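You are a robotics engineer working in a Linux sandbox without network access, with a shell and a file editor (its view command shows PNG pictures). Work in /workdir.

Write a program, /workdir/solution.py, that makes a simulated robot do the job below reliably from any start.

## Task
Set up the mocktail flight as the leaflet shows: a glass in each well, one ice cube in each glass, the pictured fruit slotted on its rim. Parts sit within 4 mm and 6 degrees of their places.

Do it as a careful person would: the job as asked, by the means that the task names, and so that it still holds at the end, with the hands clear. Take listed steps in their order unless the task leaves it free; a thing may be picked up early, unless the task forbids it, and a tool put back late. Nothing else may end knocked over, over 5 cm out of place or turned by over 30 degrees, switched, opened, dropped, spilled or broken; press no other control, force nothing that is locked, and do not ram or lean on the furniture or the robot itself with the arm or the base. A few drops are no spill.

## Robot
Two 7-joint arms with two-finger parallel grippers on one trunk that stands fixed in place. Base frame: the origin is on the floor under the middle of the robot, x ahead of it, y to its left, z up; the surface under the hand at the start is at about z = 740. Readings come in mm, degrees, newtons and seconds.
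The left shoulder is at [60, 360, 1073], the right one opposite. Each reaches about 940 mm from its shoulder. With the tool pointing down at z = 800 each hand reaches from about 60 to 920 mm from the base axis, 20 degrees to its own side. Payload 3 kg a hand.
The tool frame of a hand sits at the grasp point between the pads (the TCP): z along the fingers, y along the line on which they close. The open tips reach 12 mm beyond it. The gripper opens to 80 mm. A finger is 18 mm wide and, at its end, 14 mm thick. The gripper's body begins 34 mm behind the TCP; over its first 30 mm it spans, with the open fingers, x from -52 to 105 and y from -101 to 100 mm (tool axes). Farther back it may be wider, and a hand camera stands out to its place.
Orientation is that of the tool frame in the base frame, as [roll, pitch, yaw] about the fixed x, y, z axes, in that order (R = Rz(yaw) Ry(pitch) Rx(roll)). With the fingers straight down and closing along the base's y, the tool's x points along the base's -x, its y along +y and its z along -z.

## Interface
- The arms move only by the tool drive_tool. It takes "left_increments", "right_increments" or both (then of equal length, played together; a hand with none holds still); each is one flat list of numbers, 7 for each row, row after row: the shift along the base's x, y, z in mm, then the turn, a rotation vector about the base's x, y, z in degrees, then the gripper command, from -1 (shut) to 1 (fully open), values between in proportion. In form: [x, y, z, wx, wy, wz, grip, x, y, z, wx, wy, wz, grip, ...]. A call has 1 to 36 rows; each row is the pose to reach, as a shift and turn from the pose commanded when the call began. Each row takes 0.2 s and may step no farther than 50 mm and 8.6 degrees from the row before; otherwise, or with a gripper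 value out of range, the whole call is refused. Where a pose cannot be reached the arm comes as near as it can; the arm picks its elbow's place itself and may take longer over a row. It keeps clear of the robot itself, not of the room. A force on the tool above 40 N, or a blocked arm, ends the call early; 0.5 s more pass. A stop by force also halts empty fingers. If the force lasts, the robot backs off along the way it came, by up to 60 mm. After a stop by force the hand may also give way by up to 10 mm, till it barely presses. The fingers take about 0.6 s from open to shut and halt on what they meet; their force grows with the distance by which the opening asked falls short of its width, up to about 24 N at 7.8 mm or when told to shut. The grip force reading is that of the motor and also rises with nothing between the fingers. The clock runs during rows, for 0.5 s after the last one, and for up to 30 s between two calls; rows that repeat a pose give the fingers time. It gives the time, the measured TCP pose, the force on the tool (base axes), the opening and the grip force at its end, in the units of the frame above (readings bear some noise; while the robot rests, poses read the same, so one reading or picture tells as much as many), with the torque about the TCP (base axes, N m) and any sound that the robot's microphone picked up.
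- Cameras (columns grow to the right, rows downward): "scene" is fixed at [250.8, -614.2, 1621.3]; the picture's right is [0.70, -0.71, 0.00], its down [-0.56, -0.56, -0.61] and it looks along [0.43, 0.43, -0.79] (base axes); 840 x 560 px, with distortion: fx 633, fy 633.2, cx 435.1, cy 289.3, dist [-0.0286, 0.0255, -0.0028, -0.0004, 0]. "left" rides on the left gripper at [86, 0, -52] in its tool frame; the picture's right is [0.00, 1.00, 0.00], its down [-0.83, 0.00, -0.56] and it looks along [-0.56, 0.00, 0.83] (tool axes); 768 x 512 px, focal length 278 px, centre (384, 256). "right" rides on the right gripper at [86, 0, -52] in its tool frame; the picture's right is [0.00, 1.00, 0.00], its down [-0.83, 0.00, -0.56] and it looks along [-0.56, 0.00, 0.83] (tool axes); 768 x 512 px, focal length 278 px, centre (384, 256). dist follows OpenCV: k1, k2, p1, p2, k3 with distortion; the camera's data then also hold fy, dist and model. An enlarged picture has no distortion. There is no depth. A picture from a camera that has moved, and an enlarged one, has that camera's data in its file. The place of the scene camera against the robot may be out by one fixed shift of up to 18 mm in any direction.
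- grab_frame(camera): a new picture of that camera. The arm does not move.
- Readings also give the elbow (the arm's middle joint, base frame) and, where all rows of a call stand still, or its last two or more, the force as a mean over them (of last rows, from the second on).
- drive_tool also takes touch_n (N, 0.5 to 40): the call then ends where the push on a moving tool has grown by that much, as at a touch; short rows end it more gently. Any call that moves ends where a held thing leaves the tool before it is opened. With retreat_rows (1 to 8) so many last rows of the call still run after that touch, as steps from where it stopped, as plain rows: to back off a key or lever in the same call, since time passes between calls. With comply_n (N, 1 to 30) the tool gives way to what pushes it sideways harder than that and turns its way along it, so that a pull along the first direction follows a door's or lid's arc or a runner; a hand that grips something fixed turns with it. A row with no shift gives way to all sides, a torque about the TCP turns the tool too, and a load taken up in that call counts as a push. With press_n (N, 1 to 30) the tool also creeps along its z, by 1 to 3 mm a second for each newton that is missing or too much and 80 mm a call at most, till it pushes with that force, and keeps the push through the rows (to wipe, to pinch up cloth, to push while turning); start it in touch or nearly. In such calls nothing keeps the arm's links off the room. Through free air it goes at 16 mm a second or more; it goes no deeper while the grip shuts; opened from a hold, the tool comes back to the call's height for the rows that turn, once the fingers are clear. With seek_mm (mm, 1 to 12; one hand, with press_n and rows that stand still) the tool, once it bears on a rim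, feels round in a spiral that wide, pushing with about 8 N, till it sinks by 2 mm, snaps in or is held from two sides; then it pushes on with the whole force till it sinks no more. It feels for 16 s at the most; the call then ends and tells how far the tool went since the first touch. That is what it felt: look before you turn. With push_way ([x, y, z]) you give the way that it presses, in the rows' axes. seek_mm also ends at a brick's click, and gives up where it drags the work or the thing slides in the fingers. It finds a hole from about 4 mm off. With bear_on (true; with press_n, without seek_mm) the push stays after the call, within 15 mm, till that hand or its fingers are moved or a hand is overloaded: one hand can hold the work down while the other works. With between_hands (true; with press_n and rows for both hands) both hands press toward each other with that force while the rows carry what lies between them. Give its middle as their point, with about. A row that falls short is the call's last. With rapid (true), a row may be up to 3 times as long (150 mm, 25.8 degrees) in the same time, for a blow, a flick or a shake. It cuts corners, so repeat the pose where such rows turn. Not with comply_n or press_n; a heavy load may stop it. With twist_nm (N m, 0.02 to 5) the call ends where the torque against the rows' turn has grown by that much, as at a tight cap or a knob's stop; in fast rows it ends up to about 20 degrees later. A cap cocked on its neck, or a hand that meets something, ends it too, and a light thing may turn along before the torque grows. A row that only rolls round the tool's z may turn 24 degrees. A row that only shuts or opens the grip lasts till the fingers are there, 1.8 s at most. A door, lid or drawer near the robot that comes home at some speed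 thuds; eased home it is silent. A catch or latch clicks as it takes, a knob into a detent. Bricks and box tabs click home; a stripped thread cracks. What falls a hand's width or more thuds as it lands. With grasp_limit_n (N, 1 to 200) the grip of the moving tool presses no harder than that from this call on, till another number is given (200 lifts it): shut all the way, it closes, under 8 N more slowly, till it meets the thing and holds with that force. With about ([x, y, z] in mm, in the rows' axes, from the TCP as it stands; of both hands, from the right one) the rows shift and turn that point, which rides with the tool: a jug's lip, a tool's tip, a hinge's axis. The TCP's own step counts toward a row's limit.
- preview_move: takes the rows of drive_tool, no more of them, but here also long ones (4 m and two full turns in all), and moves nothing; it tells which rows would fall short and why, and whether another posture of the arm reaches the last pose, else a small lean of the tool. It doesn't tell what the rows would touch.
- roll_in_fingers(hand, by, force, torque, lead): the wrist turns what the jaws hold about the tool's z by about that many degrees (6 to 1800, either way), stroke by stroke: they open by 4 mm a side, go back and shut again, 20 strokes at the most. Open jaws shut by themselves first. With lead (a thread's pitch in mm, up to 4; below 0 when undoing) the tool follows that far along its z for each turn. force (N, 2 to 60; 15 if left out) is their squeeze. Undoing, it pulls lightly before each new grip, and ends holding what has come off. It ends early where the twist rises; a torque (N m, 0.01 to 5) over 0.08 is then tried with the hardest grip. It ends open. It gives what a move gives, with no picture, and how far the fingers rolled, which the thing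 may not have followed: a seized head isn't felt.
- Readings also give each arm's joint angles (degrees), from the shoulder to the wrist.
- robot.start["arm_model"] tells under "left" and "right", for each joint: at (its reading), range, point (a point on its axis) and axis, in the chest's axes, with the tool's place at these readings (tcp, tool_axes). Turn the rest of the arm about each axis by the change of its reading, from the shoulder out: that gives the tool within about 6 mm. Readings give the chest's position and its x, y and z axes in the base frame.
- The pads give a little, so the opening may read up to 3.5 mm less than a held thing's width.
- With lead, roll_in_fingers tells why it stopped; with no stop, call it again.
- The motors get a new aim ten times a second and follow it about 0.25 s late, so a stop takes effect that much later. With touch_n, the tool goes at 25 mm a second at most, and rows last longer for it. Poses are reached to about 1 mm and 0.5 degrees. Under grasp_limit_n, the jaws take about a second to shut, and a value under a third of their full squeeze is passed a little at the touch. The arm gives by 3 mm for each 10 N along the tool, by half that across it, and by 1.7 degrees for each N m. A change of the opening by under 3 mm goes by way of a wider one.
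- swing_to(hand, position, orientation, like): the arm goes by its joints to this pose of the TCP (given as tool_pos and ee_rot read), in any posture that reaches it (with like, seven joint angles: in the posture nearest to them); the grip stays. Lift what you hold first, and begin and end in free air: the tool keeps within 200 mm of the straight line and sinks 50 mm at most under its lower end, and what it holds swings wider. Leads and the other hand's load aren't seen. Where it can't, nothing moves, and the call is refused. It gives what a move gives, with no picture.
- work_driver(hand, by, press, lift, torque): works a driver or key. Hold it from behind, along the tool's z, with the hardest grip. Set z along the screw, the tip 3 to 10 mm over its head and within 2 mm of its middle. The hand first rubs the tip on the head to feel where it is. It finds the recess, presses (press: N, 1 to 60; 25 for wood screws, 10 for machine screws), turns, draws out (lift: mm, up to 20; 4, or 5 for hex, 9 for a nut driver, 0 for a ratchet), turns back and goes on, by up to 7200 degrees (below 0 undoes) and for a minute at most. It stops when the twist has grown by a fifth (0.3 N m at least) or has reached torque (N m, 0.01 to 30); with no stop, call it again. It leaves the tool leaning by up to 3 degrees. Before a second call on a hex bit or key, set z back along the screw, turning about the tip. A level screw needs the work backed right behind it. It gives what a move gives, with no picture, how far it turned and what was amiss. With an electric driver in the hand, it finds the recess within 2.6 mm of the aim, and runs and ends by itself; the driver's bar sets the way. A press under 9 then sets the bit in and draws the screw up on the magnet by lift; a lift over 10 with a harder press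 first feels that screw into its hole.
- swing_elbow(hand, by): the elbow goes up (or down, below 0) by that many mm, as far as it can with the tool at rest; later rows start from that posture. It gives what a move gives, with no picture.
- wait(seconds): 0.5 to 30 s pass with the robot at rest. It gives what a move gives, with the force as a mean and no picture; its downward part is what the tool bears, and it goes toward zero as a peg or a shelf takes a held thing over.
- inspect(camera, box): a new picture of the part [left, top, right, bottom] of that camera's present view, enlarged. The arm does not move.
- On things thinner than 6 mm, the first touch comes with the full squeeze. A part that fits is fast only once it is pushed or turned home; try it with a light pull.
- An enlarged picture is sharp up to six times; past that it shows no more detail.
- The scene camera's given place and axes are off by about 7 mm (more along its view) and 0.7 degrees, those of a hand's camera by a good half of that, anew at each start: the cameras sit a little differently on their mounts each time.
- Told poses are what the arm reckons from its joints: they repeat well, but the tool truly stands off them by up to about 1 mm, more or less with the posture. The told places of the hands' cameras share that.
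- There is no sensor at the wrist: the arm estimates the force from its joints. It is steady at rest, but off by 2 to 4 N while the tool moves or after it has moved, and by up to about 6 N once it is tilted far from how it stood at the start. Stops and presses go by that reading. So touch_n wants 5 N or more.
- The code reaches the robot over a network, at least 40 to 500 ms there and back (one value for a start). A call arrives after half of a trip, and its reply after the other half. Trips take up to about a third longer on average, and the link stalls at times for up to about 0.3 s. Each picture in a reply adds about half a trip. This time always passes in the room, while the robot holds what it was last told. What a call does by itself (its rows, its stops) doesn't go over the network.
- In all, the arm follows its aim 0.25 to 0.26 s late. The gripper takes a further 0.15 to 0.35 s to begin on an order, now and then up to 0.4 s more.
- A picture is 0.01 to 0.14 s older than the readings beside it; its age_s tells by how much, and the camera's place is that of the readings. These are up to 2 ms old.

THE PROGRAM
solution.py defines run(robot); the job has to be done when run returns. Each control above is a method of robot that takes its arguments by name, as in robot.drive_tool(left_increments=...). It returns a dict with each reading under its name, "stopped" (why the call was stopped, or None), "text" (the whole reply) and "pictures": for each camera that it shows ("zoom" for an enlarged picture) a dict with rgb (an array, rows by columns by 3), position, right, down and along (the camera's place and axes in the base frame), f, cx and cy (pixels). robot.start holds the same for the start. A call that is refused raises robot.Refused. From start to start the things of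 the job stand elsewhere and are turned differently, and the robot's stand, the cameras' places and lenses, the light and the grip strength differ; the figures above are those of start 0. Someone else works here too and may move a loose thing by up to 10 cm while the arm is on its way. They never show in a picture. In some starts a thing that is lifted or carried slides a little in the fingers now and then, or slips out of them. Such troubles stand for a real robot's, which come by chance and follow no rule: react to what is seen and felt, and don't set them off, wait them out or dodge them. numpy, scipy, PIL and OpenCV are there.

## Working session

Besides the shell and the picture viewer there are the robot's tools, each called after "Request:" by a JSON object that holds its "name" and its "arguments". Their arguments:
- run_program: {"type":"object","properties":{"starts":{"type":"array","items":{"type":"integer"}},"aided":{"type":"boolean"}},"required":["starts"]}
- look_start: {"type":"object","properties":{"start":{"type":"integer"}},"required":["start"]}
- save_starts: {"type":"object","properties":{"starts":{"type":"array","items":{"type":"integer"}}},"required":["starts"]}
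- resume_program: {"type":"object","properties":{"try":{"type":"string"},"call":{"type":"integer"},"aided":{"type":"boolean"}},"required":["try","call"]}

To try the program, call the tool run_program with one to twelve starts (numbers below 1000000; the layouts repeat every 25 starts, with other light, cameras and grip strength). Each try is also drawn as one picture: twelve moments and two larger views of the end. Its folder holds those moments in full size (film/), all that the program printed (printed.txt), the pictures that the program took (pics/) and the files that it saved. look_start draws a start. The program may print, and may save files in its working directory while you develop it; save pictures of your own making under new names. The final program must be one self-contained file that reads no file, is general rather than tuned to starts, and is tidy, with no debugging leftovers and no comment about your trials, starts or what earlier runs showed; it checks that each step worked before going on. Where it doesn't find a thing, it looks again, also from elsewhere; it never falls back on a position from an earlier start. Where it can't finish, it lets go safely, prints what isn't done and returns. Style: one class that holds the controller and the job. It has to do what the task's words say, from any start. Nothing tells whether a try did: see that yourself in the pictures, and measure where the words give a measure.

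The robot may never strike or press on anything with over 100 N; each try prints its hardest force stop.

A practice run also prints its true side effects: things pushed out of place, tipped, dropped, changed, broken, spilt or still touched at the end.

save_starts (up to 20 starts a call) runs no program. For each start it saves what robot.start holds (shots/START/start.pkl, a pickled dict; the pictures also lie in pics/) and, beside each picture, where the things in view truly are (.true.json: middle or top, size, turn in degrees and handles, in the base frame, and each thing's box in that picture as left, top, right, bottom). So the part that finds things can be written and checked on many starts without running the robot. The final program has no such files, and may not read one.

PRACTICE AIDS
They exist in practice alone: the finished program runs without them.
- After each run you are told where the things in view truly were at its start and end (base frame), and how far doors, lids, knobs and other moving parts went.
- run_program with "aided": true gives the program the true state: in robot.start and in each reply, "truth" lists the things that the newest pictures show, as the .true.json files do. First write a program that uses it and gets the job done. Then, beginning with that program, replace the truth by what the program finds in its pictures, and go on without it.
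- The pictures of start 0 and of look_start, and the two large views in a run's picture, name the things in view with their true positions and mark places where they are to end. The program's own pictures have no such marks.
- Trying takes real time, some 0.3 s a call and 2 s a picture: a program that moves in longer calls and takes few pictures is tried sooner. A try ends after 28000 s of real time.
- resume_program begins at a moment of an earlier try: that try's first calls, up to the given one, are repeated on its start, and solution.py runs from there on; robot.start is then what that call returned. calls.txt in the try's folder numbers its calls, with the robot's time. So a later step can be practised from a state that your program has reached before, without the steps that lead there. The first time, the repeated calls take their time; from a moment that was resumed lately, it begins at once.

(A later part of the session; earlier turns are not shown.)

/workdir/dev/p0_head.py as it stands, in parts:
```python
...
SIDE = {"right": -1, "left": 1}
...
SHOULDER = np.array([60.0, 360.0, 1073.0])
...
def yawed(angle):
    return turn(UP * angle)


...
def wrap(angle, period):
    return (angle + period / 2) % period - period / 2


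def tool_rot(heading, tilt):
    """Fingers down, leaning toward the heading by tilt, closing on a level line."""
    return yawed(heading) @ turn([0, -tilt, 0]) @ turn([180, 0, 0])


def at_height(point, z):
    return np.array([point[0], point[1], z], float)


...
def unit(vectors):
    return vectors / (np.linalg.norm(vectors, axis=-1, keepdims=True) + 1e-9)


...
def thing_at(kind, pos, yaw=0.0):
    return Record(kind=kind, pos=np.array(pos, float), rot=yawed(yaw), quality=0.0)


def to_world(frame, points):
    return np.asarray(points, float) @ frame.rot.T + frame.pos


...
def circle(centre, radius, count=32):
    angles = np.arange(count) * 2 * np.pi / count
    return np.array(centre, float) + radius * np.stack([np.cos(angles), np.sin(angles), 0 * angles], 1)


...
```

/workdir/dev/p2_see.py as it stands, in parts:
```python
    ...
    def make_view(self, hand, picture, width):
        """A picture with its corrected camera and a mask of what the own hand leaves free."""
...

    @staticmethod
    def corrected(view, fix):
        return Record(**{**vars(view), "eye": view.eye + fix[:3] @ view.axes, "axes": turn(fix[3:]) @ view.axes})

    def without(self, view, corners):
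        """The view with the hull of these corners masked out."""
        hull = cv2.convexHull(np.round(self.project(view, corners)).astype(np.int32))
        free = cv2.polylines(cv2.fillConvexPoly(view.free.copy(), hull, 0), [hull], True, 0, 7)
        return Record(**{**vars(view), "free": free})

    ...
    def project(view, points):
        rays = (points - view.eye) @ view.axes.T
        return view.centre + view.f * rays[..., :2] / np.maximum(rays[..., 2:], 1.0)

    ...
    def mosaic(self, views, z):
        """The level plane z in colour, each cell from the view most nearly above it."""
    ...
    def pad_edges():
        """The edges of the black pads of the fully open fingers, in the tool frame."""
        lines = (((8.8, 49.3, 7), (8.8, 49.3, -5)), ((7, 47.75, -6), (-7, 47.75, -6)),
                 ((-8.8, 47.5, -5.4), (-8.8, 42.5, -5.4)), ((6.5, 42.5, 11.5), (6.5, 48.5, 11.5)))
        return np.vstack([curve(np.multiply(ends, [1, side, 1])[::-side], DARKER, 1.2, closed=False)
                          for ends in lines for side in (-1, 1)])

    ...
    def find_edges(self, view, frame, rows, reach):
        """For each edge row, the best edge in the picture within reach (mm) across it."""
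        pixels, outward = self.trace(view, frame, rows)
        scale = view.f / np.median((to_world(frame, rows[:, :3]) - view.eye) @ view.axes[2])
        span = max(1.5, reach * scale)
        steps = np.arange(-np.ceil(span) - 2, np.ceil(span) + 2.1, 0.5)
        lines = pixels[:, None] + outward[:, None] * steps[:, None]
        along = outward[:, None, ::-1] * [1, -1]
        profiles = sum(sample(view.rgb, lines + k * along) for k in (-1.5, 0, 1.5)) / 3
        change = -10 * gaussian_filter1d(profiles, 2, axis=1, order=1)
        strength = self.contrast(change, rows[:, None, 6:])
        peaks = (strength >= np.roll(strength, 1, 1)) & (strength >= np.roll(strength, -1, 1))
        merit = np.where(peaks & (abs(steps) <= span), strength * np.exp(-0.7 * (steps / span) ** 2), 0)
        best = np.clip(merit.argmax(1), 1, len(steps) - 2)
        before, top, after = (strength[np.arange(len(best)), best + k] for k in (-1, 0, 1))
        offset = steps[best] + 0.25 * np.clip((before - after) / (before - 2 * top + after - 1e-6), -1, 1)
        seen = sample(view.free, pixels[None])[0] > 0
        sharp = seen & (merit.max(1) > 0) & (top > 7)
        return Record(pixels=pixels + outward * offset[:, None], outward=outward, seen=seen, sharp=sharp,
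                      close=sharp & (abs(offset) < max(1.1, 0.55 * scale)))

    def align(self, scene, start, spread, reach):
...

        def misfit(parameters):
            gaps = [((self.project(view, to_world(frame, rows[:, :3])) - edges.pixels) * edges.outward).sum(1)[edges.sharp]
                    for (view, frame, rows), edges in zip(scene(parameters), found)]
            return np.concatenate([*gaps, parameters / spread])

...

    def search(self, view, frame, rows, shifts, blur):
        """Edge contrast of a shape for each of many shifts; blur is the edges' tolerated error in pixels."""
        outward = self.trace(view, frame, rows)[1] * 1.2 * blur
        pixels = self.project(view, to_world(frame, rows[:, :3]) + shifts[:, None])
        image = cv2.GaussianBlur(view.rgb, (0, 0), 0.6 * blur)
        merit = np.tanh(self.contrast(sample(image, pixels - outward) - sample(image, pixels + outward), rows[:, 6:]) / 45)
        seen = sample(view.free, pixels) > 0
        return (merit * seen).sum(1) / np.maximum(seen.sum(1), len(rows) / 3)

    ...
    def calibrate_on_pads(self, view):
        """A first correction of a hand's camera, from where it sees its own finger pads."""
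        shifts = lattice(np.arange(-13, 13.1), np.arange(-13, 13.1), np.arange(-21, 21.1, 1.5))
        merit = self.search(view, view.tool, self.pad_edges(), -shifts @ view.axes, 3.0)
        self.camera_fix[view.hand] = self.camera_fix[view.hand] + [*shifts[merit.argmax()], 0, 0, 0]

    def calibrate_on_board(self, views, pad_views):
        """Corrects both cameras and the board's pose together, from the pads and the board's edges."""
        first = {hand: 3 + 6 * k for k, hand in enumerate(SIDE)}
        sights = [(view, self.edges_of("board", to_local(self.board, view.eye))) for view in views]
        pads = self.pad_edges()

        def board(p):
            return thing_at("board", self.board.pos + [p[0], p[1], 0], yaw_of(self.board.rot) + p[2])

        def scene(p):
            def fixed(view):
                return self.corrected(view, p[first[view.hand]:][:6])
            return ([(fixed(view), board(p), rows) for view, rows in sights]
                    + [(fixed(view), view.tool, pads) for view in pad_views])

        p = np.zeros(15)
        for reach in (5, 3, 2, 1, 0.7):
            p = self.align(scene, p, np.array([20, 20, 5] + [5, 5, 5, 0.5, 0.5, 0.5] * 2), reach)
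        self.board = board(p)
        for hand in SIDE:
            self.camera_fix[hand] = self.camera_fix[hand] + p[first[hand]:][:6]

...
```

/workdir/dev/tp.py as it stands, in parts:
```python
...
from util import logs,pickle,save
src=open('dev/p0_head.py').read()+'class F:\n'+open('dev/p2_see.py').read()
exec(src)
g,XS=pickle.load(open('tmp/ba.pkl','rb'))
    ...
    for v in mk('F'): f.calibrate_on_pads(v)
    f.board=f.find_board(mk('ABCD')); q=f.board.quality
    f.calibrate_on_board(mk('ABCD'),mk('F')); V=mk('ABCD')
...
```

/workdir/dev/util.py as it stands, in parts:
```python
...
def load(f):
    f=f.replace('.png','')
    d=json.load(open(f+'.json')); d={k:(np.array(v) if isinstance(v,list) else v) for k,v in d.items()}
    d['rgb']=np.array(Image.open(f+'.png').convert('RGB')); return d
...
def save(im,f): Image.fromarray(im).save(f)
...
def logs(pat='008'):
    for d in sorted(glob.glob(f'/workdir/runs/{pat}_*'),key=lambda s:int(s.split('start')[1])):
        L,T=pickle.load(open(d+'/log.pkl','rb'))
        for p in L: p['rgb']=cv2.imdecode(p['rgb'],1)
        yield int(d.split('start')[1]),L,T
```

```bash
cd /workdir && cat dev/ba.py dev/base.py dev/util.py
```

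```text
import sys; sys.path.insert(0,'dev')
from util import *; from base import *
from scipy.ndimage import gaussian_filter1d
def cam(p,fix):
    told=np.array([p['right'],p['down'],p['along']])
    return p['position']+fix[:3]@told, Rot.from_rotvec(fix[3:],degrees=True).as_matrix()@told
def pr(p,fix,X):
    c,A=cam(p,fix); v=(X-c)@A.T
    return v[...,:2]/v[...,2:]*p['f']+[p['cx']-.5,p['cy']-.5]
def samp(im,uv):
    uv=uv.astype(np.float32); return cv2.remap(im,uv[...,0],uv[...,1],cv2.INTER_LINEAR,borderMode=cv2.BORDER_REPLICATE)
def edges(p,fix,X,Tn,tint,reach):
    uv=pr(p,fix,X); t=pr(p,fix,X+Tn*.3)-uv; t/=np.linalg.norm(t,axis=1)[:,None]; n=np.stack([-t[:,1],t[:,0]],1)
    st=np.arange(-reach-2,reach+2.1,.5); im=p['rgb'].astype(np.float32)
    prof=sum(samp(im,uv[:,None]+n[:,None]*st[:,None]+k*t[:,None]) for k in(-1.5,0,1.5))/3
    g=-(gaussian_filter1d(prof,2,axis=1,order=1)*tint[:,None]).sum(-1)
    i=np.argmax(g[:,4:-4],1)+4; r=np.arange(len(i)); a,b,c=g[r,i-1],g[r,i],g[r,i+1]
    off=st[i]+.5*np.clip((a-c)/(2*(a-2*b+c)-1e-9),-1,1)
    return uv+n*off[:,None],n,b
def circ(c,r,n):
    a=np.arange(n)*2*np.pi/n; return np.array(c)+r*np.stack([np.cos(a),np.sin(a),0*a],1),np.stack([-np.sin(a),np.cos(a),0*a],1)
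def line(a,b,n):
    a,b=np.array(a,float),np.array(b,float); s=(np.arange(n)+1)/(n+1); return a+(b-a)*s[:,None],np.tile((b-a)/np.linalg.norm(b-a),(n,1))
names='L0 L1 W0 W1 z pitch wy wr iy iz ix r0 r2 r3 r4 y1a y1b y2a y2b tip rear'.split()
G0=np.array([270,270,58,58,760,88,20,23.5,-26,760.5,0,13.7,15,15,13.7,49,49,48,48,12,-6.])
def board(g):
    L0,L1,W0,W1,z,pi,wy,wr,iy,iz,ix=g[:11]; C=[]
    K=[[-L0,-W0,z],[L1,-W0,z],[L1,W1,z],[-L0,W1,z]]
    for i in range(4): C.append((*line(K[i],K[(i+1)%4],(50,14)[i%2]),[.7,0,-.7],0))
    for i in range(6): x,t=circ([pi*(i-2.5),wy,z],wr,24); C.append((x,-t,[.8,.5,.2],1))
    for i,r,t in zip((0,2,3,4),g[11:15],([0,.8,.6],[0,1,0],[-.6,.8,0],[0,.7,.7])): C.append((*circ([pi*(i-2.5)+ix,iy,iz],r,20),t,2))
    return pack(C)
def pack(C): return np.vstack([c[0] for c in C]),np.vstack([c[1] for c in C]),np.vstack([np.tile(c[2],(len(c[0]),1)) for c in C]),np.hstack([[c[3]]*len(c[0]) for c in C])
def fingers(g):
    y1a,y1b,y2a,y2b,tip,rear=g[15:]; C=[]
    for s in(1,-1):
        for a,b in (([8.8,y1a,8],[8.8,y1b,-6]),([8.8,y2a,-6],[-8.8,y2b,-6]),([-8.8,48,rear],[-8.8,42,rear]),([6.5,42,tip],[6.5,49,tip])):
            x,t=line(np.array(a)*[1,s,1],np.array(b)*[1,s,1],8); C.append((x,t*s,[.6,.6,.6],3))
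    return pack(C)
def world(p,g,bp):
    if p['tag']=='F':
        X,T,ti,k=fingers(g); o,R=p['pose']; return X@R.T+o,T@R.T,ti,k
    X,T,ti,k=board(g); R=rz(bp[2]); return X@R.T+[bp[0],bp[1],0],T@R.T,ti,k
def meas(p,g,bp,fix,reach):
    X,T,ti,k=world(p,g,bp); q,n,s=edges(p,fix,X,T,ti,reach); uv=pr(p,fix,X)
    ok=(s>1.0)&(uv>6).all(1)&(uv<[762,506]).all(1)
    if p['tag']!='F':
        ok&=uv[:,1]<315
        out=np.cross(T,[0,0,1]); ok&=(k==2)|(((X-p['position'])*out).sum(1)>-5)
    return q,n,ok
def res(p,g,bp,fix,m):
    X=world(p,g,bp)[0]; return ((pr(p,fix,X)-m[0])*m[1]).sum(1)[m[2]]
if __name__=='__main__':
  D=[]; g=G0.copy()
  for s,L,T in logs():
    b=T[0]; bp=np.array([*(np.array(b['centre'])+rz(b['yaw'])[:,0]*37.5)[:2],b['yaw']])
    L=[p for p in L if p['tag'] in('D','F','R1','R2','B','C')]
    x=np.r_[bp,np.zeros(12)]
    for p in L:
        if p['tag']=='F':
            X,T_,ti,k=world(p,g,bp); gray=p['rgb'].astype(np.float32).mean(2); gray=np.log(cv2.GaussianBlur(gray,(0,0),1.5)+10)
            uv=pr(p,np.zeros(6),X); t=pr(p,np.zeros(6),X+T_*.3)-uv; t/=np.linalg.norm(t,axis=1)[:,None]; n=np.stack([-t[:,1],t[:,0]],1)
            S=np.mgrid[-12:13,-12:13,-16:17:1.5].reshape(3,-1).T; told=np.array([p['right'],p['down'],p['along']])
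            U=pr(p,np.zeros(6),X[None]-(S@told)[:,None]); sc=(samp(gray,U-3*n)-samp(gray,U+3*n)).mean(1)
            o=3 if p['hand']=='left' else 9; x[o:o+3]=S[sc.argmax()]
            print(s,p['hand'],np.round(p['pose'][1].T@(p['position']-p['pose'][0]),1),S[sc.argmax()],round(sc.max(),2))
    D.append([s,L,x,bp])
  fx=lambda p,x: x[3:9] if p['hand']=='left' else x[9:15]
  for it,reach in enumerate((10,7,5,3,3,2,2,2)):
    H=np.eye(len(g))*.5; bb=-H@(g-G0); keep=[]; allr=[]
    for d in D:
        s,L,x,bp=d; M=[meas(p,g,x[:3],fx(p,x),reach) for p in L]
        f=lambda v: np.hstack([res(p,v[15:],v[:3],fx(p,v),m) for p,m in zip(L,M)])
        v=np.r_[x,g]; r=f(v); nv=len(v) if it>=2 else 15
        J=np.zeros((len(r),len(v))); J[:,:nv]=np.stack([(f(v+.01*e)-r)/.01 for e in np.eye(len(v))[:nv]],1)
        w=1/(1+(r/(reach/4))**2); A=J.T@(J*w[:,None]); B_=-J.T@(w*r); Ai=np.linalg.inv(A[:15,:15])
        H+=A[15:,15:]-A[15:,:15]@Ai@A[:15,15:]; bb+=B_[15:]-A[15:,:15]@Ai@B_[:15]; keep.append((Ai,A,B_)); allr.append(np.median(abs(r)))
    dg=np.linalg.solve(H,bb); g=g+dg
    for d,(Ai,A,B_) in zip(D,keep): d[2]=d[2]+Ai@(B_[:15]-A[:15,15:]@dg)
    print(it,np.round(allr,2))
  print(dict(zip(names,np.round(g,2).tolist())))
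  for s,L,x,bp in D: print(s,np.round(x[:3]-bp,2),np.round(x[3:],1))
  pickle.dump((g,{d[0]:d[2] for d in D}),open('tmp/ba.pkl','wb'))
import numpy as np, cv2, pickle
from scipy.spatial.transform import Rotation as Rot
def rz(a): return Rot.from_euler('z',a,degrees=True).as_matrix()
def ry(a): return Rot.from_euler('y',a,degrees=True).as_matrix()
def rx(a): return Rot.from_euler('x',a,degrees=True).as_matrix()
def ori(heading,tilt,spin=0): return rz(heading)@ry(-tilt)@rx(180)@rz(spin)
class B:
    def __init__(s,robot):
        s.r=robot; s.st=robot.start
        if 'left_tool_pos' not in s.st: s.st=robot.wait(seconds=0.5)
        s.g={h:(1 if s.st[h+'_grip_width']>75 else (-1 if s.st[h+'_grip_force']>3 else s.st[h+'_grip_width']/40-1)) for h in('left','right')}; s.n=0
    def pose(s,h): return np.array(s.st[h+'_tool_pos']),Rot.from_euler('xyz',s.st[h+'_ee_rot'],degrees=True).as_matrix()
    def rep(s,h,tag=''):
        t=s.st; extra=[l for l in t['text'].split('\n') if not l.startswith(('left','right','chest','time'))]
        print(tag,t['time_s'],h,t[h+'_tool_pos'],t[h+'_ee_rot'],'F',t[h+'_contact_force'],'w',t[h+'_grip_width'],t[h+'_grip_force'],'q',t[h+'_joint angles'],t['stopped'],extra)
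    def move(s,h,p=None,R=None,w=None,step=30,hold=0,tag='',**kw):
        p0,R0=s.pose(h)
        d=np.zeros(3) if p is None else np.array(p,float)-p0
        rv=np.zeros(3) if R is None else Rot.from_matrix(R@R0.T).as_rotvec(degrees=True)
        if w is not None: s.g[h]=w/40-1
        n=int(max(1,np.ceil(np.linalg.norm(d)/step),np.ceil(np.linalg.norm(rv)/7)))
        n=min(n,36-hold)
        rows=[]
        for i in list(range(1,n+1))+[n]*hold: rows+=[*(d*i/n),*(rv*i/n),s.g[h]]
        s.st=s.r.drive_tool(**{h+'_increments':[float(x) for x in rows]},**kw); s.rep(h,tag); return s.st
    def swing(s,h,p,R,like=None):
        kw={} if like is None else {'like':list(map(float,like))}
        s.st=s.r.swing_to(hand=h,position=list(map(float,p)),orientation=list(map(float,Rot.from_matrix(R).as_euler('xyz',degrees=True))),**kw); s.rep(h,'swing')
    def pic(s,h,box=None):
        r=s.r.grab_frame(camera=h) if box is None else s.r.inspect(camera=h,box=[int(b) for b in box])
        s.truth=r.get('truth'); return r['pictures'][h if box is None else 'zoom']
    def zoom(s,h,P,half=64):
        p,R=s.pose(h); c=p+R@[86,0,-52]; d=np.array(P)-c
        A=R@np.array([[0,1,0],[-.83,0,-.56],[-.56,0,.83]]).T; v=d@A
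        u=np.clip(384+277.8*v[0]/v[2],half,768-half); w=np.clip(256+277.8*v[1]/v[2],half*2/3,512-half*2/3)
        return s.pic(h,[u-half,w-half*2/3,u+half,w+half*2/3])
    def show(s,key=''):
        s.pic('scene')
        for t in s.truth:
            if any(k in t['name'] for k in key.split(',')): print('   T',t['name'],t['centre'],t['yaw'],t['tilt'],t['foot_top_z'])
import json,numpy as np,cv2
from PIL import Image
def load(f):
    f=f.replace('.png','')
    d=json.load(open(f+'.json')); d={k:(np.array(v) if isinstance(v,list) else v) for k,v in d.items()}
    d['rgb']=np.array(Image.open(f+'.png').convert('RGB')); return d
def proj(p,X):
    v=(np.asarray(X)-p['position'])@np.array([p['right'],p['down'],p['along']]).T
    return np.stack([p['cx']+p['f']*v[...,0]/v[...,2],p['cy']+p['f']*v[...,1]/v[...,2]],-1)
def rect(p,o,a,b,ra,rb,s,grid=10):
    A,Bb=np.meshgrid(np.arange(ra[0],ra[1],1/s),np.arange(rb[0],rb[1],1/s))
    uv=proj(p,np.array(o)+A[...,None]*np.array(a)+Bb[...,None]*np.array(b)).astype(np.float32)
    im=cv2.remap(p['rgb'],uv[...,0],uv[...,1],cv2.INTER_CUBIC)
    if grid:
        g=im.copy()
        for x in range(int(np.ceil(ra[0]/grid)*grid),int(ra[1]),grid):
            cv2.line(g,(int((x-ra[0])*s),0),(int((x-ra[0])*s),9999),(0,255,255),1)
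            if x%(2*grid)==0: cv2.putText(im,str(x),(int((x-ra[0])*s),12),0,.4,(255,255,255))
        for x in range(int(np.ceil(rb[0]/grid)*grid),int(rb[1]),grid):
            cv2.line(g,(0,int((x-rb[0])*s)),(9999,int((x-rb[0])*s)),(0,255,255),1); cv2.putText(im,str(x),(0,int((x-rb[0])*s)),0,.4,(255,255,255))
        im=(im*.75+g*.25).astype(np.uint8)
    return im
def save(im,f): Image.fromarray(im).save(f)
import pickle,glob
def logs(pat='008'):
    for d in sorted(glob.glob(f'/workdir/runs/{pat}_*'),key=lambda s:int(s.split('start')[1])):
        L,T=pickle.load(open(d+'/log.pkl','rb'))
        for p in L: p['rgb']=cv2.imdecode(p['rgb'],1)
        yield int(d.split('start')[1]),L,T
```

```bash
cd /workdir && python3 - <<'E'
import re
s=open('dev/p2_see.py').read()
old=s[s.index("        def misfit(parameters):"):s.index("    def search(")]
new='''        def gaps(parameters):
            return np.concatenate([
                ((self.project(view, to_world(frame, rows[:, :3])) - edges.pixels) * edges.outward).sum(1)[edges.sharp]
                for (view, frame, rows), edges in zip(scene(parameters), found)])

        gap = gaps(start)
        slopes = np.stack([(gaps(start + 0.01 * way) - gap) / 0.01 for way in np.eye(len(start))], 1)
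        tolerance = np.concatenate([np.full(edges.sharp.sum(), edges.span / 4) for edges in found])
        step = np.zeros(len(start))
        for slack in (4, 2, 1, 1, 1):
            weighted = slopes.T / (1 + ((gap + slopes @ step) / (slack * tolerance)) ** 2)
            step = -np.linalg.solve(weighted @ slopes + np.diag(spread ** -2), weighted @ gap + start * spread ** -2)
        return start + step

'''
s=s.replace(old,new).replace("outward=outward, seen=seen, sharp=sharp,","outward=outward, span=span, seen=seen, sharp=sharp,")
open('dev/p2_see.py','w').write(s)
t=open('dev/tp.py').read()
t=t.replace("    f.board=f.find_board","    print(s,'pads',np.r_[f.camera_fix['left'],f.camera_fix['right']]-XS[s][3:])\n    f.board=f.find_board")
open('dev/tp.py','w').write(t)
E
nproc; (for s in 2 3 4 5; do python3 dev/tp.py $s > tmp/tp$s.txt 2>&1 & done; wait); cat tmp/tp[2-5].txt
```

```text
2
2 pads [  6.1 -11.2 -18.9   0.   -0.1   0.2 -10.9  -7.5 -21.   -0.1   0.4   0. ]
2 q0.37 cal [ 11.9   5.  179.7   4.1  -7.5 -21.3  -0.2  -0.2   0.9  -8.5  -6.5 -18.6  -0.1   0.8  -0.1]
  rack [0.7 8.9 0. ] 0.5 q0.50 tray (array([ 658., -344.,  748.]), 0, 0.46) leaf (array([924.3, 125. , 748. ]), 0, 201)
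   glass 0 
   cube 8 12.6/-3/0 q1.00, [ 586 -380] q1.00, [ 624 -440] q1.00, 13.8/0/0 q1.00, [ 880 -425] q1.00, [ 569 -207] q0.84, [603 165] q0.76, [660   0] q0.74
   6.1 q0.67 [ 91 163  60], 6.4 q0.68 [ 99 137  93], False 1.7 q0.76 [214 203 190], 5.4 q0.80 [158 119  86], False 2.3 q0.77 [250 171  72], False 3.7 q0.73 [206 194 179] t29
3 pads [-0.9  2.  -3.3 -0.3  0.3  0.2  5.4 -9.9 22.2  0.4  0.1  0.2]
3 q0.65 cal [  0.3  -0.4   0.    0.8   0.4   0.4  -0.    0.    0.    3.9 -10.1  23.4   0.2   0.    0.2]
  rack [20.4  1.2 -0. ] 0.2 q0.54 tray (array([ 725.9, -340. ,  748. ]), 7, 0.38) leaf (array([1020.9,   10. ,  748. ]), -8, 216)
   glass 6 0.6 q0.97, 1.4 q0.91, 1.4 q0.90, 2.2 q0.89, 0.3 q0.86, [630 544] q0.82
   cube 4 1.1/-0/-0 q1.00, [ 706 -198] q0.72, [ 672 -198] q0.72, [641 393] q0.71
   False 5.8 q0.50 [134 156 184], 5.5 q0.45 [119 139 165], False 5.6 q0.58 [ 73  89 103], False 5.7 q0.64 [219 221 218], False 4.4 q0.67 [111 109 104], 6.3 q0.59 [187 163 118] t27
4 pads [-0.   0.   0.4  0.1  0.2 -0.1  3.6 -6.4  3.4  0.1  0.   0.3]
4 q0.94 cal [-3.1 -1.3 -0.   2.   3.7  0.  -0.1  0.1  0.1  2.1  1.7  0.1  0.1  0.1  0.1]
  rack [-2.9 -2.1  0. ] -0.4 q0.87 tray (array([ 667.1, -413.2,  748. ]), -2, 0.44) leaf (array([973.5,  60. , 748. ]), 0, 214)
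   glass 6 4.6 q0.97, 3.7 q0.94, 3.8 q0.93, 3.2 q0.89, 3.9 q0.88, [580 253] q0.84
   cube 8 2.4/2/-0 q1.00, 2.6/-2/-0 q1.00, [ 608 -403] q1.00, 2.6/2/-0 q1.00, 2.9/-1/-0 q1.00, 4.1/0/-0 q1.00, [ 672 -280] q0.72, [638 -73] q0.71
   0.2 q0.97 [ 80 139  49], False 0.1 q0.85 [ 78 114  71], 0.2 q0.98 [223 173  36], 0.3 q0.87 [148 107  74], 1.0 q0.90 [254 143  43], 0.3 q0.93 [99 75 41] t20
5 pads [ 10.6 -11.6   4.6  -0.3   0.2  -0.1  11.5 -11.3 -19.4  -0.1   0.5  -0. ]
Traceback (most recent call last):
  File "/workdir/dev/tp.py", line 17, in <module>
    f.board=f.find_board(mk('ABCD')); q=f.board.quality
                                        ^^^^^^^^^^^^^^^
AttributeError: 'NoneType' object has no attribute 'quality'
```

```bash
cd /workdir && cat > tmp/v.py <<'E'
import sys; sys.path.insert(0,'dev')
from util import logs,pickle,save
exec(open('dev/p0_head.py').read()+'class F:\n'+open('dev/p2_see.py').read())
g,XS=pickle.load(open('tmp/ba.pkl','rb'))
print(g)
ims=[]
for s,L,T in logs():
    if s not in (2,5): continue
    f=F(); f.camera_fix={'left':XS[s][3:9],'right':XS[s][9:]}; f.mount={}
    for p in L:
        if p['tag']=='D':
            o,R=p['pose']; f.mount[p['hand']]=Record(pos=R.T@(p['position']-o),rot=R.T@np.array([p['right'],p['down'],p['along']]).T)
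    for p in L:
        if p['tag']=='F':
            v=f.make_view(p['hand'],p,80); im=np.clip(255*(p['rgb']/255)**.6,0,255).astype(np.uint8)
            for u in f.project(v,to_world(v.tool,f.pad_edges()[:,:3])): cv2.circle(im,tuple(np.round(u).astype(int)),1,(255,0,0),-1)
            ims.append(im)
save(np.vstack([np.hstack(ims[:2]),np.hstack(ims[2:])]),'tmp/a.png')
E
python3 tmp/v.py
```

```text
[ 2.70142897e+02  2.70087795e+02  5.77215698e+01  5.88176591e+01
  7.60313457e+02  8.79944119e+01  1.94251802e+01  2.31037258e+01
 -2.65219243e+01  7.60972655e+02  3.41750102e-02  1.43894817e+01
  1.49186554e+01  1.44276308e+01  1.46396363e+01  4.93106080e+01
  4.93297561e+01  4.77451039e+01  4.77318730e+01  1.14909155e+01
 -5.39703592e+00]
```

View /workdir/tmp/a.png

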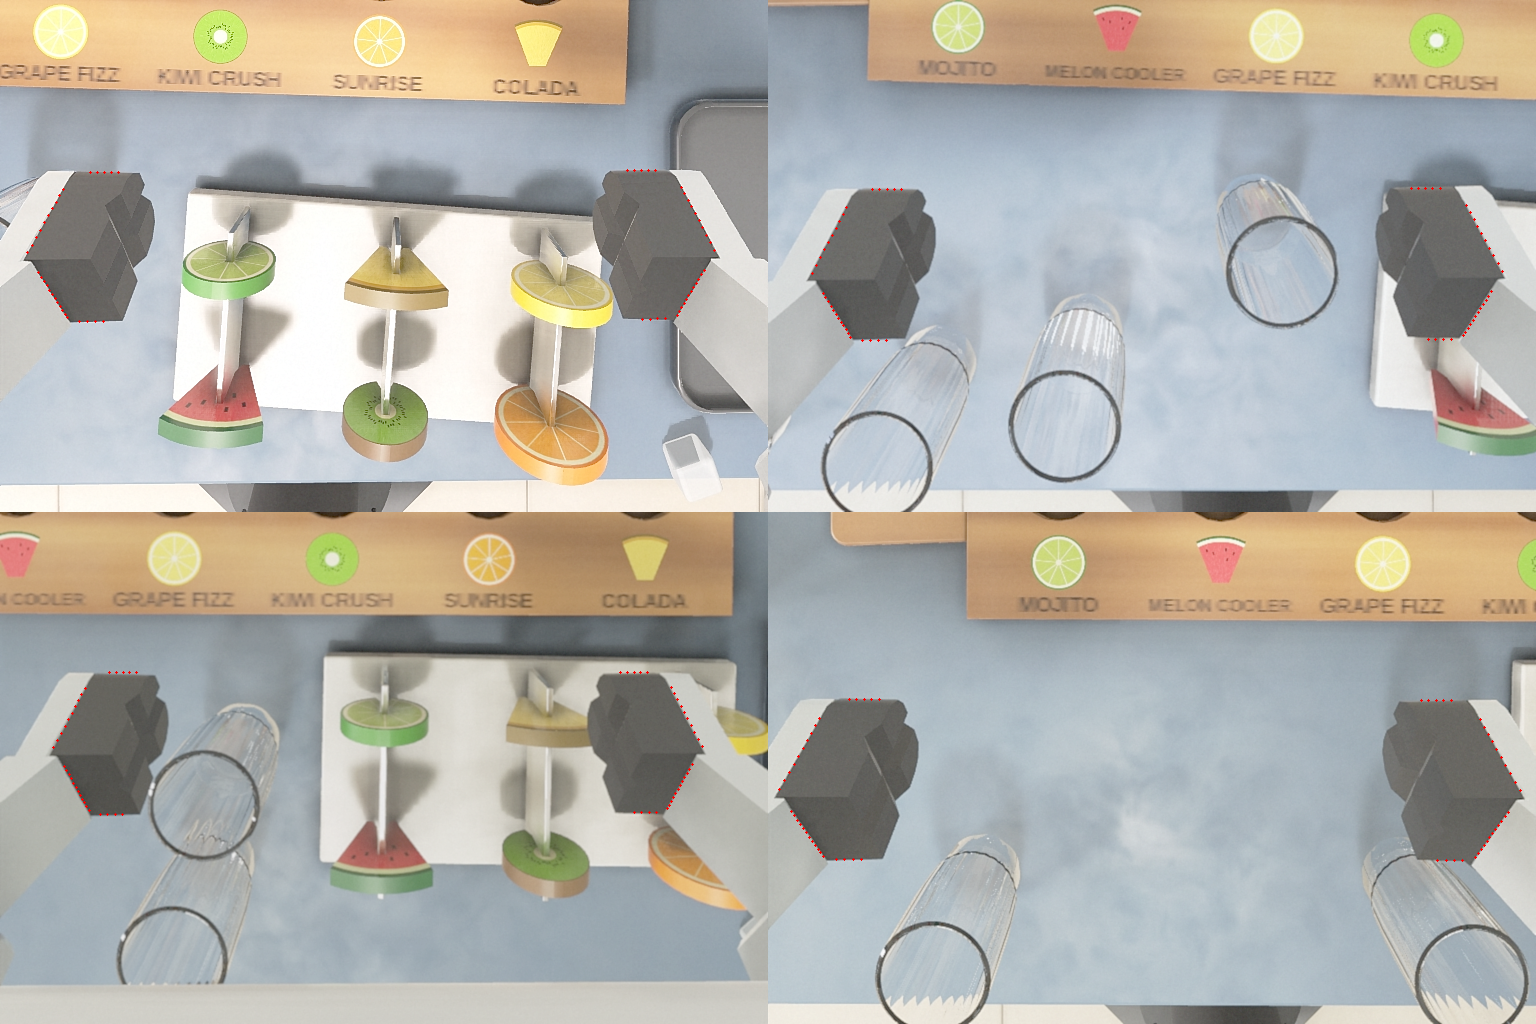

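```bash
cd /workdir && python3 - <<'E'
s=open('dev/p2_see.py').read()
s=s.replace('''        merit = self.search(view, view.tool, self.pad_edges(), -shifts @ view.axes, 3.0)''','''        merit = self.search(self.unmasked(view), view.tool, self.pad_edges(), -shifts @ view.axes, 3.0)''')
s=s.replace('''        pads = self.pad_edges()
''','''        pads, pad_views = self.pad_edges(), [self.unmasked(view) for view in pad_views]
''')
s=s.replace('''    def without(self''','''    @staticmethod
    def unmasked(view):
        return Record(**{**vars(view), "free": np.ones_like(view.free)})

    def without(self''')
open('dev/p2_see.py','w').write(s)
E
export OMP_NUM_THREADS=1; (python3 dev/tp.py 2 3 4 5 6 7 > tmp/tp1.txt 2>&1 & python3 dev/tp.py 8 9 10 12 13 26 > tmp/tp2.txt 2>&1; wait); cat tmp/tp[12].txt
```

```text
2 pads [ 0.1 -0.2  0.6  0.  -0.1  0.2  1.1  0.5 -0.  -0.1  0.4  0. ]
2 q0.99 cal [-0.1 -0.3  0.   0.1 -0.   0.   0.1 -0.  -0.  -0.1 -0.2  0.2  0.1 -0.   0. ]
  rack [-1.  -0.3  0. ] 0.4 q0.79 tray (array([ 926., -178.,  748.]), -90, 0.37) leaf (array([907.8, 122. , 748. ]), -1, 214)
   glass 6 [695 424] q0.95, 0.6 q0.93, 0.3 q0.91, 0.4 q0.88, 0.6 q0.86, 0.7 q0.78
   cube 6 0.5/2/-0 q1.00, 1.3/-1/-4 q1.00, [ 627 -453] q1.00, 0.5/-0/-0 q1.00, 0.3/-2/-0 q0.99, [ 663 -182] q0.76
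   0.4 q0.99 [104 178  70], 0.2 q0.85 [100 139  96], 0.4 q1.00 [234 205  43], 0.2 q1.00 [157 118  85], False 0.6 q0.96 [252 171  73], 0.3 q0.97 [164 129  68] t23
3 pads [ 0.1  1.  -0.3 -0.3  0.3  0.2  0.4 -0.9 -0.3  0.4  0.1  0.2]
3 q0.96 cal [ 0.2  0.5  0.  -0.1 -0.  -0.1  0.1  0.   0.   0.3 -0.1  0.1  0.1  0.1  0.1]
  rack [ 0.2 -0.5  0. ] 0.0 q0.80 tray (array([ 716.2, -330.5,  748. ]), 6, 0.38) leaf (array([1023.4,    8. ,  748. ]), -6, 217)
   glass 6 0.4 q0.93, [630 544] q0.87, 0.5 q0.84, 0.7 q0.82, 0.5 q0.82, 0.5 q0.80
   cube 11 0.4/-2/-0 q1.00, 0.3/-0/-0 q1.00, [ 862 -231] q1.00, 0.4/-2/-0 q1.00, 0.3/5/-0 q1.00, 0.8/0/-0 q0.97, [ 699 -197] q0.76, [ 792 -351] q0.74, [1116  -73] q0.74, [613 131] q0.73, [ 615 -363] q0.72
   0.8 q0.85 [ 99 146  92], 1.3 q1.00 [ 75 125  83], 0.1 q0.91 [206 181  41], 0.1 q1.00 [140 112  83], 0.4 q1.00 [236 153  53], 0.4 q0.89 [190 165 120] t22
4 pads [-0.   0.   0.4  0.1  0.2 -0.1 -0.4 -0.4  0.4  0.1  0.   0.3]
4 q0.99 cal [-0.3  0.3 -0.   0.1  0.1 -0.  -0.   0.1 -0.  -0.2  0.3  0.4 -0.1  0.  -0.1]
  rack [-0.5 -0.   0. ] -0.5 q0.88 tray (array([ 669.4, -410.6,  748. ]), -4, 0.45) leaf (array([976.2,  61. , 748. ]), 0, 215)
   glass 6 1.1 q0.97, 1.1 q0.95, 0.2 q0.94, 0.5 q0.88, 0.7 q0.86, [583 255] q0.81
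   cube 7 1.0/2/-0 q1.00, 1.1/-2/-0 q1.00, [ 611 -401] q1.00, 1.0/2/-0 q1.00, 0.3/-1/-0 q1.00, 1.8/-0/-0 q1.00, [641 -71] q0.72
   0.3 q0.97 [ 80 139  49], False 0.3 q0.87 [ 78 115  71], 0.2 q0.98 [223 173  36], 0.6 q0.88 [149 108  74], 0.6 q0.90 [254 145  45], 0.4 q0.93 [99 75 41] t21
5 pads [ 0.6  0.4  0.1 -0.3  0.2 -0.1  1.5 -0.3  0.1 -0.1  0.5 -0. ]
5 q0.85 cal [ 0.7  0.2 -0.   0.1  0.  -0.  -0.   0.1  0.   0.2 -0.2  0.1  0.   0.  -0. ]
  rack [-0.6  0.2  0. ] -0.1 q0.74 tray (array([ 662., -416.,  748.]), 0, 0.41) leaf (array([893.3, -42. , 748. ]), 2, 218)
   glass 6 0.5 q0.93, 1.0 q0.91, 0.4 q0.85, 0.9 q0.85, 0.6 q0.84, [590 -24] q0.81
   cube 9 0.7/-0/-0 q1.00, 1.1/-0/-0 q1.00, 1.8/-0/0 q1.00, 1.1/-1/-0 q1.00, [ 802 -379] q1.00, 0.7/0/-0 q1.00, [ 704 -101] q0.73, [929 123] q0.72, [930  98] q0.71
   0.3 q0.90 [ 61 108  41], False 0.5 q0.94 [ 71 110  69], 1.4 q0.97 [187 161  35], 0.3 q0.89 [130  99  67], 1.6 q0.91 [193 105  35], 0.7 q0.88 [89 72 39] t22
6 pads [ 0.8 -0.2 -0.9 -0.2  0.3  0.   0.3 -0.7 -0.5  0.1  0.3  0.1]
6 q0.97 cal [-1.2  0.2  0.   0.  -0.2  0.1  0.1 -0.  -0.   0.3 -0.2  0.2  0.1  0.1  0. ]
  rack [-0.8 -0.6  0. ] 0.5 q0.82 tray (array([ 656.2, -426.7,  748. ]), 14, 0.46) leaf (array([950.4, -53. , 748. ]), -7, 216)
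   glass 6 [686 445] q0.90, 0.9 q0.85, 0.5 q0.81, 0.7 q0.80, 0.7 q0.79, 0.4 q0.70
   cube 10 [ 552 -265] q1.00, 0.3/1/-0 q1.00, 0.5/-1/-0 q1.00, 0.0/-0/-0 q1.00, 0.6/1/-0 q1.00, 0.6/0/-0 q0.89, [1010  144] q0.78, [ 604 -293] q0.73, [693 -83] q0.72, [ 680 -238] q0.71
   1.0 q0.92 [ 95 176  67], 1.2 q0.93 [ 91 142  94], 0.5 q0.96 [223 193  47], 0.9 q0.92 [162 129  94], 0.6 q0.99 [245 148  52], 0.7 q0.92 [112  93  53] t21
7 pads [ 0.8 -0.7 -0.   0.2 -0.  -0.5  0.5  0.4  0.7 -0.1  0.1 -0.2]
7 q0.99 cal [-0.1 -0.6 -0.  -0.  -0.2  0.4  0.1 -0.1 -0.1 -0.  -0.2  0.1  0.1 -0.  -0. ]
  rack [ 0.3 -1.   0. ] -0.2 q0.82 tray (array([1029.4,   97.1,  748. ]), -3, 0.41) leaf (array([985.,   1., 748.]), -1, 217)
   glass 6 1.3 q0.95, 2.7 q0.94, 1.6 q0.94, 1.2 q0.90, 1.3 q0.89, [591 227] q0.84
   cube 9 0.9/2/-0 q1.00, [ 623 -340] q1.00, 0.2/-1/-0 q1.00, 0.5/-1/-4 q1.00, 1.0/0/-0 q1.00, 1.8/1/-0 q1.00, [583 -88] q0.82, [ 565 -177] q0.72, [694 -50] q0.72
   0.6 q0.98 [ 91 158  57], False 0.4 q0.91 [ 84 119  76], 0.3 q0.87 [238 211  39], 0.5 q0.88 [139 104  71], 0.5 q0.93 [241 158  65], 0.2 q0.95 [142 111  56] t19
8 pads [ 0.3  0.5  0.7  0.2 -0.1 -0.7  0.9  0.5  1.8  0.4 -0.1  0.1]
8 q0.99 cal [-1.1 -0.5  0.  -0.3  0.6  0.7 -0.  -0.1 -0.   0.9  0.6  0.9 -0.   0.1  0. ]
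  rack [-0.3  0.7  0. ] 0.5 q0.77 tray (array([ 654., -506.,  748.]), 0, 0.37) leaf (array([ 988.8, -138. ,  748. ]), -2, 214)
   glass 6 1.0 q0.91, 0.4 q0.91, 0.7 q0.90, 1.4 q0.89, [721 400] q0.89, 0.3 q0.84
   cube 9 0.9/-0/-0 q1.00, 1.1/-0/-0 q1.00, 1.8/3/-0 q1.00, 1.0/-2/-0 q1.00, [ 859 -371] q0.95, [1086 -129] q0.81, [546 193] q0.76, [ 658 -381] q0.74, [594 608] q0.72
   0.5 q0.92 [ 75 144  62], 0.4 q0.86 [ 94 152 113], 0.7 q0.91 [253 243  65], 0.6 q0.94 [127 106  86], False 0.6 q0.97 [253 184  95], 1.1 q0.95 [119 103  62] t21
9 pads [-0.4 -0.5 -0.3  0.3 -0.1  0.4  1.   0.2  0.1 -0.1  0.4 -0. ]
9 q0.99 cal [-0.2  0.4 -0.  -0.  -0.2 -0.2  0.1  0.   0.   0.4 -0.3  0.2  0.2  0.1  0. ]
  rack [-0.1  0.1  0. ] -0.3 q0.78 tray (array([ 654., -408.,  748.]), 0, 0.54) leaf (array([991.5,  10. , 748. ]), 1, 218)
   glass 6 1.4 q0.82, 1.1 q0.81, 1.0 q0.80, 0.3 q0.74, [721 477] q0.74, 0.2 q0.72
   cube 8 1.0/2/-0 q1.00, 1.7/-1/-0 q1.00, 1.2/-0/-0 q1.00, [ 833 -392] q1.00, 1.2/2/-0 q1.00, 1.5/3/-0 q1.00, [ 590 -300] q0.71, [1048  152] q0.71
   0.9 q0.92 [ 81 151  65], 0.9 q0.94 [ 91 140 101], 0.7 q0.90 [221 197  48], 0.9 q0.88 [153 124  97], 0.8 q0.90 [231 134  55], 0.4 q0.84 [105  90  52] t20
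10 pads [-0.8 -1.  -2.  -0.2  0.1  0.4  0.4 -0.6  0.2  0.4  0.1 -0. ]
10 q1.00 cal [ 1.2  1.1 -0.   0.  -0.5 -1.5  0.   0.2  0.   0.1  0.2  0.  -0.1  0.1  0. ]
  rack [0.5 3.4 0. ] 0.1 q0.74 tray (array([ 686., -302.,  748.]), -90, 0.41) leaf (array([1009.2,   64. ,  748. ]), 4, 217)
   glass 6 0.7 q0.93, 0.3 q0.93, 0.7 q0.93, [748 485] q0.89, 0.6 q0.85, 1.1 q0.71
   cube 9 0.5/-0/-0 q1.00, 0.3/2/-0 q1.00, 0.3/0/0 q1.00, [ 783 -198] q1.00, 0.7/-0/-0 q1.00, 0.1/-2/-0 q1.00, [637  22] q0.85, [ 636 -121] q0.74, [804 206] q0.72
   2.2 q0.86 [101 156  83], 2.1 q1.00 [ 70 106  68], 4.2 q0.94 [207 175  35], 3.9 q0.97 [132 100  72], 4.3 q0.92 [232 130  44], 4.0 q0.88 [163 137  92] t19
12 pads [-0.9 -0.2 -0.1  0.1 -0.1 -0.2 -0.3 -0.1 -0.3  0.1  0.   0.1]
12 q0.99 cal [ 0.2 -0.2  0.  -0.8 -0.1  0.1  0.1 -0.1 -0.   0.1 -0.3  0.2  0.1 -0.   0. ]
  rack [-0.1 -0.3  0. ] -0.2 q0.81 tray (array([ 655.1, -503.4,  748. ]), 2, 0.3) leaf (array([971.1, -19. , 748. ]), -2, 217)
   glass 6 [759 411] q1.00, 0.7 q0.97, 0.7 q0.95, 0.9 q0.94, 0.1 q0.90, 0.7 q0.90
   cube 8 0.3/-0/-0 q1.00, 1.0/-2/-0 q1.00, [ 716 -666] q1.00, 1.0/2/-0 q1.00, 1.5/-0/-0 q1.00, 1.5/3/-0 q0.99, [616 106] q0.76, [1033  121] q0.73
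   0.9 q0.92 [ 67 125  49], 0.7 q0.90 [ 85 137  92], 0.5 q0.95 [232 220  53], 0.3 q0.91 [116  97  73], False 0.7 q1.00 [239 167  75], 0.3 q0.93 [108  89  50] t21
13 pads [-0.1  0.6 -0.6 -0.3  0.2 -0.1  0.8  0.3 -0.5 -0.2  0.5  0.3]
13 q0.98 cal [-0.2 -0.1  0.1 -0.1 -0.1  0.2  0.1 -0.  -0.  -0.3  0.1  0.   0.1 -0.   0. ]
  rack [-0.8  0.8  0. ] -0.1 q0.73 tray (array([ 658., -398.,  748.]), 0, 0.49) leaf (array([990.4, -47. , 748. ]), 0, 217)
   glass 6 [700 484] q0.93, 1.3 q0.93, 0.4 q0.86, 1.0 q0.86, 1.2 q0.84, 1.3 q0.82
   cube 9 0.7/3/-0 q1.00, [ 676 -548] q1.00, 0.5/-1/-0 q1.00, 0.6/-2/-0 q1.00, 0.7/1/-0 q1.00, 1.5/2/-0 q1.00, [1049   92] q0.81, [628 -82] q0.77, [876 342] q0.73
   0.3 q0.92 [ 85 156  60], 0.5 q0.85 [ 86 132  87], 1.1 q0.98 [205 176  38], 0.7 q0.87 [147 113  80], 1.3 q0.93 [230 134  43], 0.6 q0.92 [97 78 43] t19
26 pads [-0.5 -0.1 -0.6 -0.  -0.3 -0.2  0.2  0.7  0.3 -0.   0.2 -0.1]
26 q0.99 cal [-0.5 -0.3  0.  -0.  -0.2  0.   0.2 -0.  -0.  -0.1 -0.1  0.1  0.2 -0.   0. ]
  rack [-0.9 -1.4  0. ] 0.4 q0.75 tray (array([ 654., -458.,  748.]), 0, 0.5) leaf (array([982.7, -41. , 748. ]), -2, 217)
   glass 6 0.7 q1.00, 0.9 q0.93, 1.0 q0.88, 1.6 q0.81, [682 360] q0.78, 1.1 q0.76
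   cube 11 2.8/1/-0 q1.00, 1.5/-2/-0 q1.00, 1.8/-1/-0 q1.00, 1.4/1/-0 q1.00, [ 868 -290] q1.00, 1.2/-2/-0 q0.92, [1048   96] q0.79, [ 649 -264] q0.76, [1029  160] q0.74, [1042  121] q0.73, [ 607 -136] q0.71
   0.5 q0.90 [ 67 123  51], 0.9 q0.88 [ 75 120  83], 0.4 q0.93 [223 207  44], 0.7 q0.89 [127 100  71], 0.7 q0.96 [232 150  70], 0.7 q0.85 [91 77 44] t21
```

```bash
cd /workdir && cat > dev/ld.py <<'E'
import sys; sys.path.insert(0,'dev')
from util import logs,pickle,save
exec(open('dev/p0_head.py').read()+'class F:\n'+open('dev/p2_see.py').read())
g,XS=pickle.load(open('tmp/ba.pkl','rb'))
np.set_printoptions(suppress=True,precision=1,linewidth=200)
def scenes(which=None,cls=F):
  for s,L,T in logs():
    if which and s not in which: continue
    f=cls.__new__(cls); f.camera_fix={'left':XS[s][3:9],'right':XS[s][9:]}; f.mount={}
    for p in L:
        if p['tag']=='D':
            o,R=p['pose']; f.mount[p['hand']]=Record(pos=R.T@(p['position']-o),rot=R.T@np.array([p['right'],p['down'],p['along']]).T)
    f.board=thing_at('board',[*XS[s][:2],760],XS[s][2])
    yield s,f,[f.make_view(p['hand'],p,80) for p in L if p['tag'] in 'ABCD'],T
E
cat > tmp/v.py <<'E'
exec(open('dev/ld.py').read())
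ims=[]
for s,f,V,T in scenes((2,7,10,12)):
    c,im=f.mosaic(V,748); ims.append(im[::-1,::-1].astype(np.uint8))
save(np.vstack([np.hstack(ims[:2]),np.hstack(ims[2:])]),'tmp/a.png')
E
python3 tmp/v.py
```

```text
(no output)
```

View /workdir/tmp/a.png

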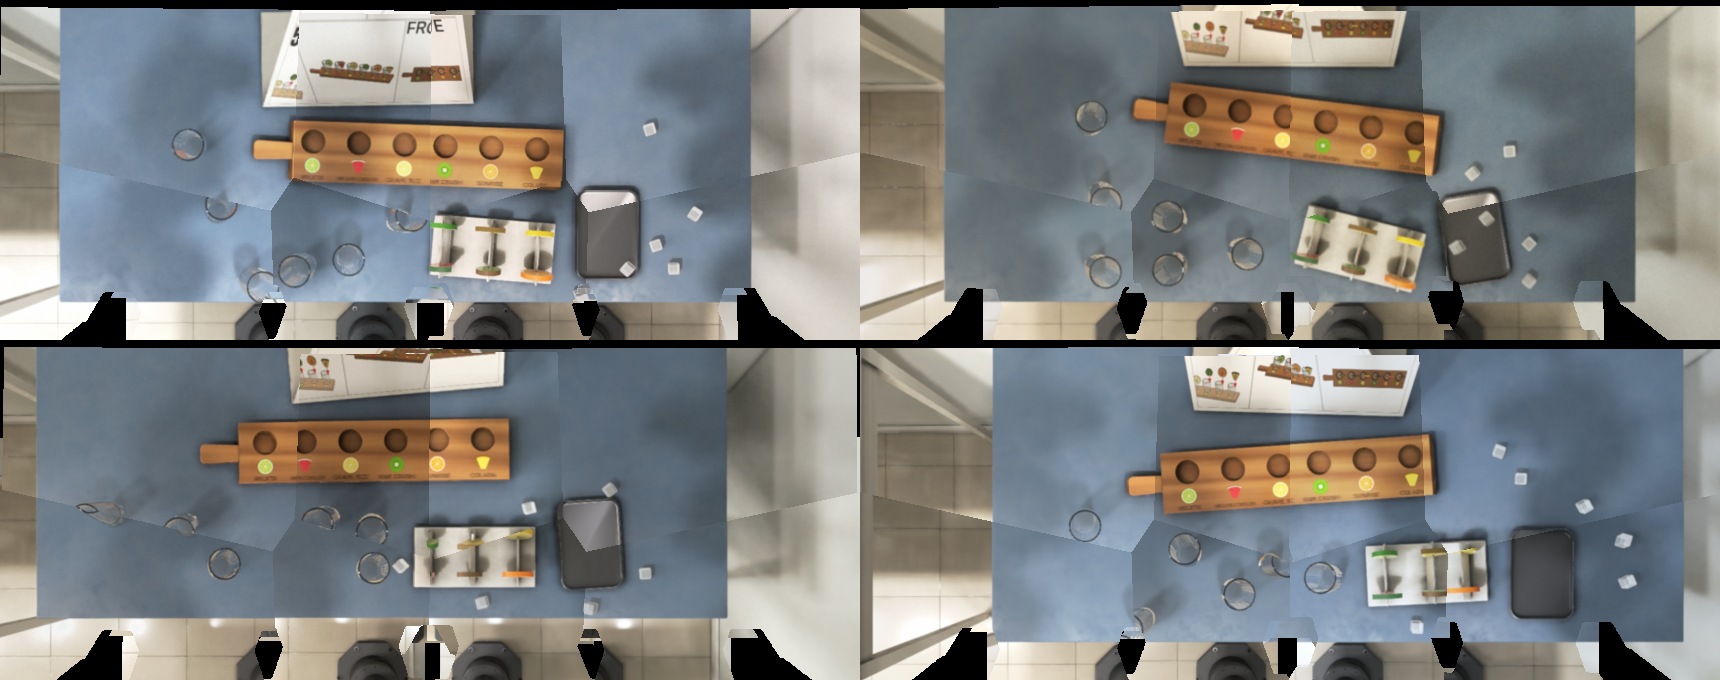

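```bash
cd /workdir && cat > tmp/r.py <<'E'
exec(open('dev/p0_head.py').read())
import json,glob
def d(hand,pos,R):
    S=SHOULDER*[1,SIDE[hand],1]; z=R[:,2]; P=pos-207*z; D=P-S; W=P-88*unit(D-(D@z)*z); return np.linalg.norm(W-S),W
for t in (30,37,42,46,50,55,60):
    o=[]
    for h in (-8,0,8,24):
        xs=np.arange(700,1100); x=max(x for x in xs if d('right',np.array([x,0,830.]),tool_rot(h,t))[0]<710); o.append((int(x),int(d('right',np.array([x,0,830.]),tool_rot(h,t))[1][2])))
    print(t,o)
for f in sorted(glob.glob('shots/*/pics/*scene*.true.json'),key=lambda f:int(f.split('/')[1])):
    T=json.load(open(f)); T=T if isinstance(T,list) else T.get('things',T)
    b=[t for t in T if 'board' in t['name'] or 'paddle' in t['name']][0]
    B=thing_at('b',np.array(b['centre'])+yawed(b['yaw'])[:,0]*37.5,b['yaw']); h=wrap(b['yaw']+90,180)
    need=[]
    for i in range(6):
        p=at_height(to_world(B,[88*(i-2.5)+23.4,19,0]),843 if i in(1,5) else 836)
        need.append(min([t for t in range(0,70) for hand in SIDE if d(hand,p,tool_rot(h,t))[0]<710]+[99]))
    print(f.split('/')[1],B.pos[:2].round(),b['yaw'],need)
E
python3 tmp/r.py
```

```text
30 [(851, 976), (857, 972), (861, 968), (864, 965)]
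37 [(863, 958), (869, 952), (873, 947), (876, 942)]
42 [(869, 945), (876, 938), (880, 931), (883, 924)]
46 [(874, 935), (880, 927), (884, 918), (886, 910)]
50 [(877, 926), (883, 916), (886, 906), (887, 895)]
55 [(881, 916), (886, 904), (887, 892), (887, 876)]
60 [(883, 907), (887, 896), (887, 881), (884, 857)]
0 [843.  -3.] 82.0 [0, 0, 14, 10, 5, 3]
1 [842.  51.] -99.0 [13, 14, 19, 26, 7, 0]
2 [808.   9.] -92.0 [0, 4, 13, 8, 0, 0]
3 [875. 107.] -83.0 [5, 11, 24, 54, 99, 36]
4 [869. -78.] 85.0 [0, 1, 12, 29, 18, 12]
5 [800. -50.] -90.0 [0, 6, 10, 0, 0, 0]
6 [837.  -9.] 91.0 [0, 1, 10, 6, 0, 0]
7 [858. -28.] -97.0 [22, 28, 45, 19, 7, 0]
8 [834.  14.] 101.0 [5, 7, 12, 0, 0, 0]
9 [853.  59.] -81.0 [0, 7, 21, 41, 29, 24]
10 [895. 113.] -89.0 [18, 22, 32, 99, 99, 34]
11 [845. -46.] -82.0 [3, 16, 25, 17, 14, 14]
12 [849. -20.] -86.0 [6, 16, 34, 20, 13, 10]
13 [870. -46.] -89.0 [18, 31, 41, 24, 16, 12]
14 [ 833. -104.] -90.0 [13, 26, 14, 5, 1, 0]
```

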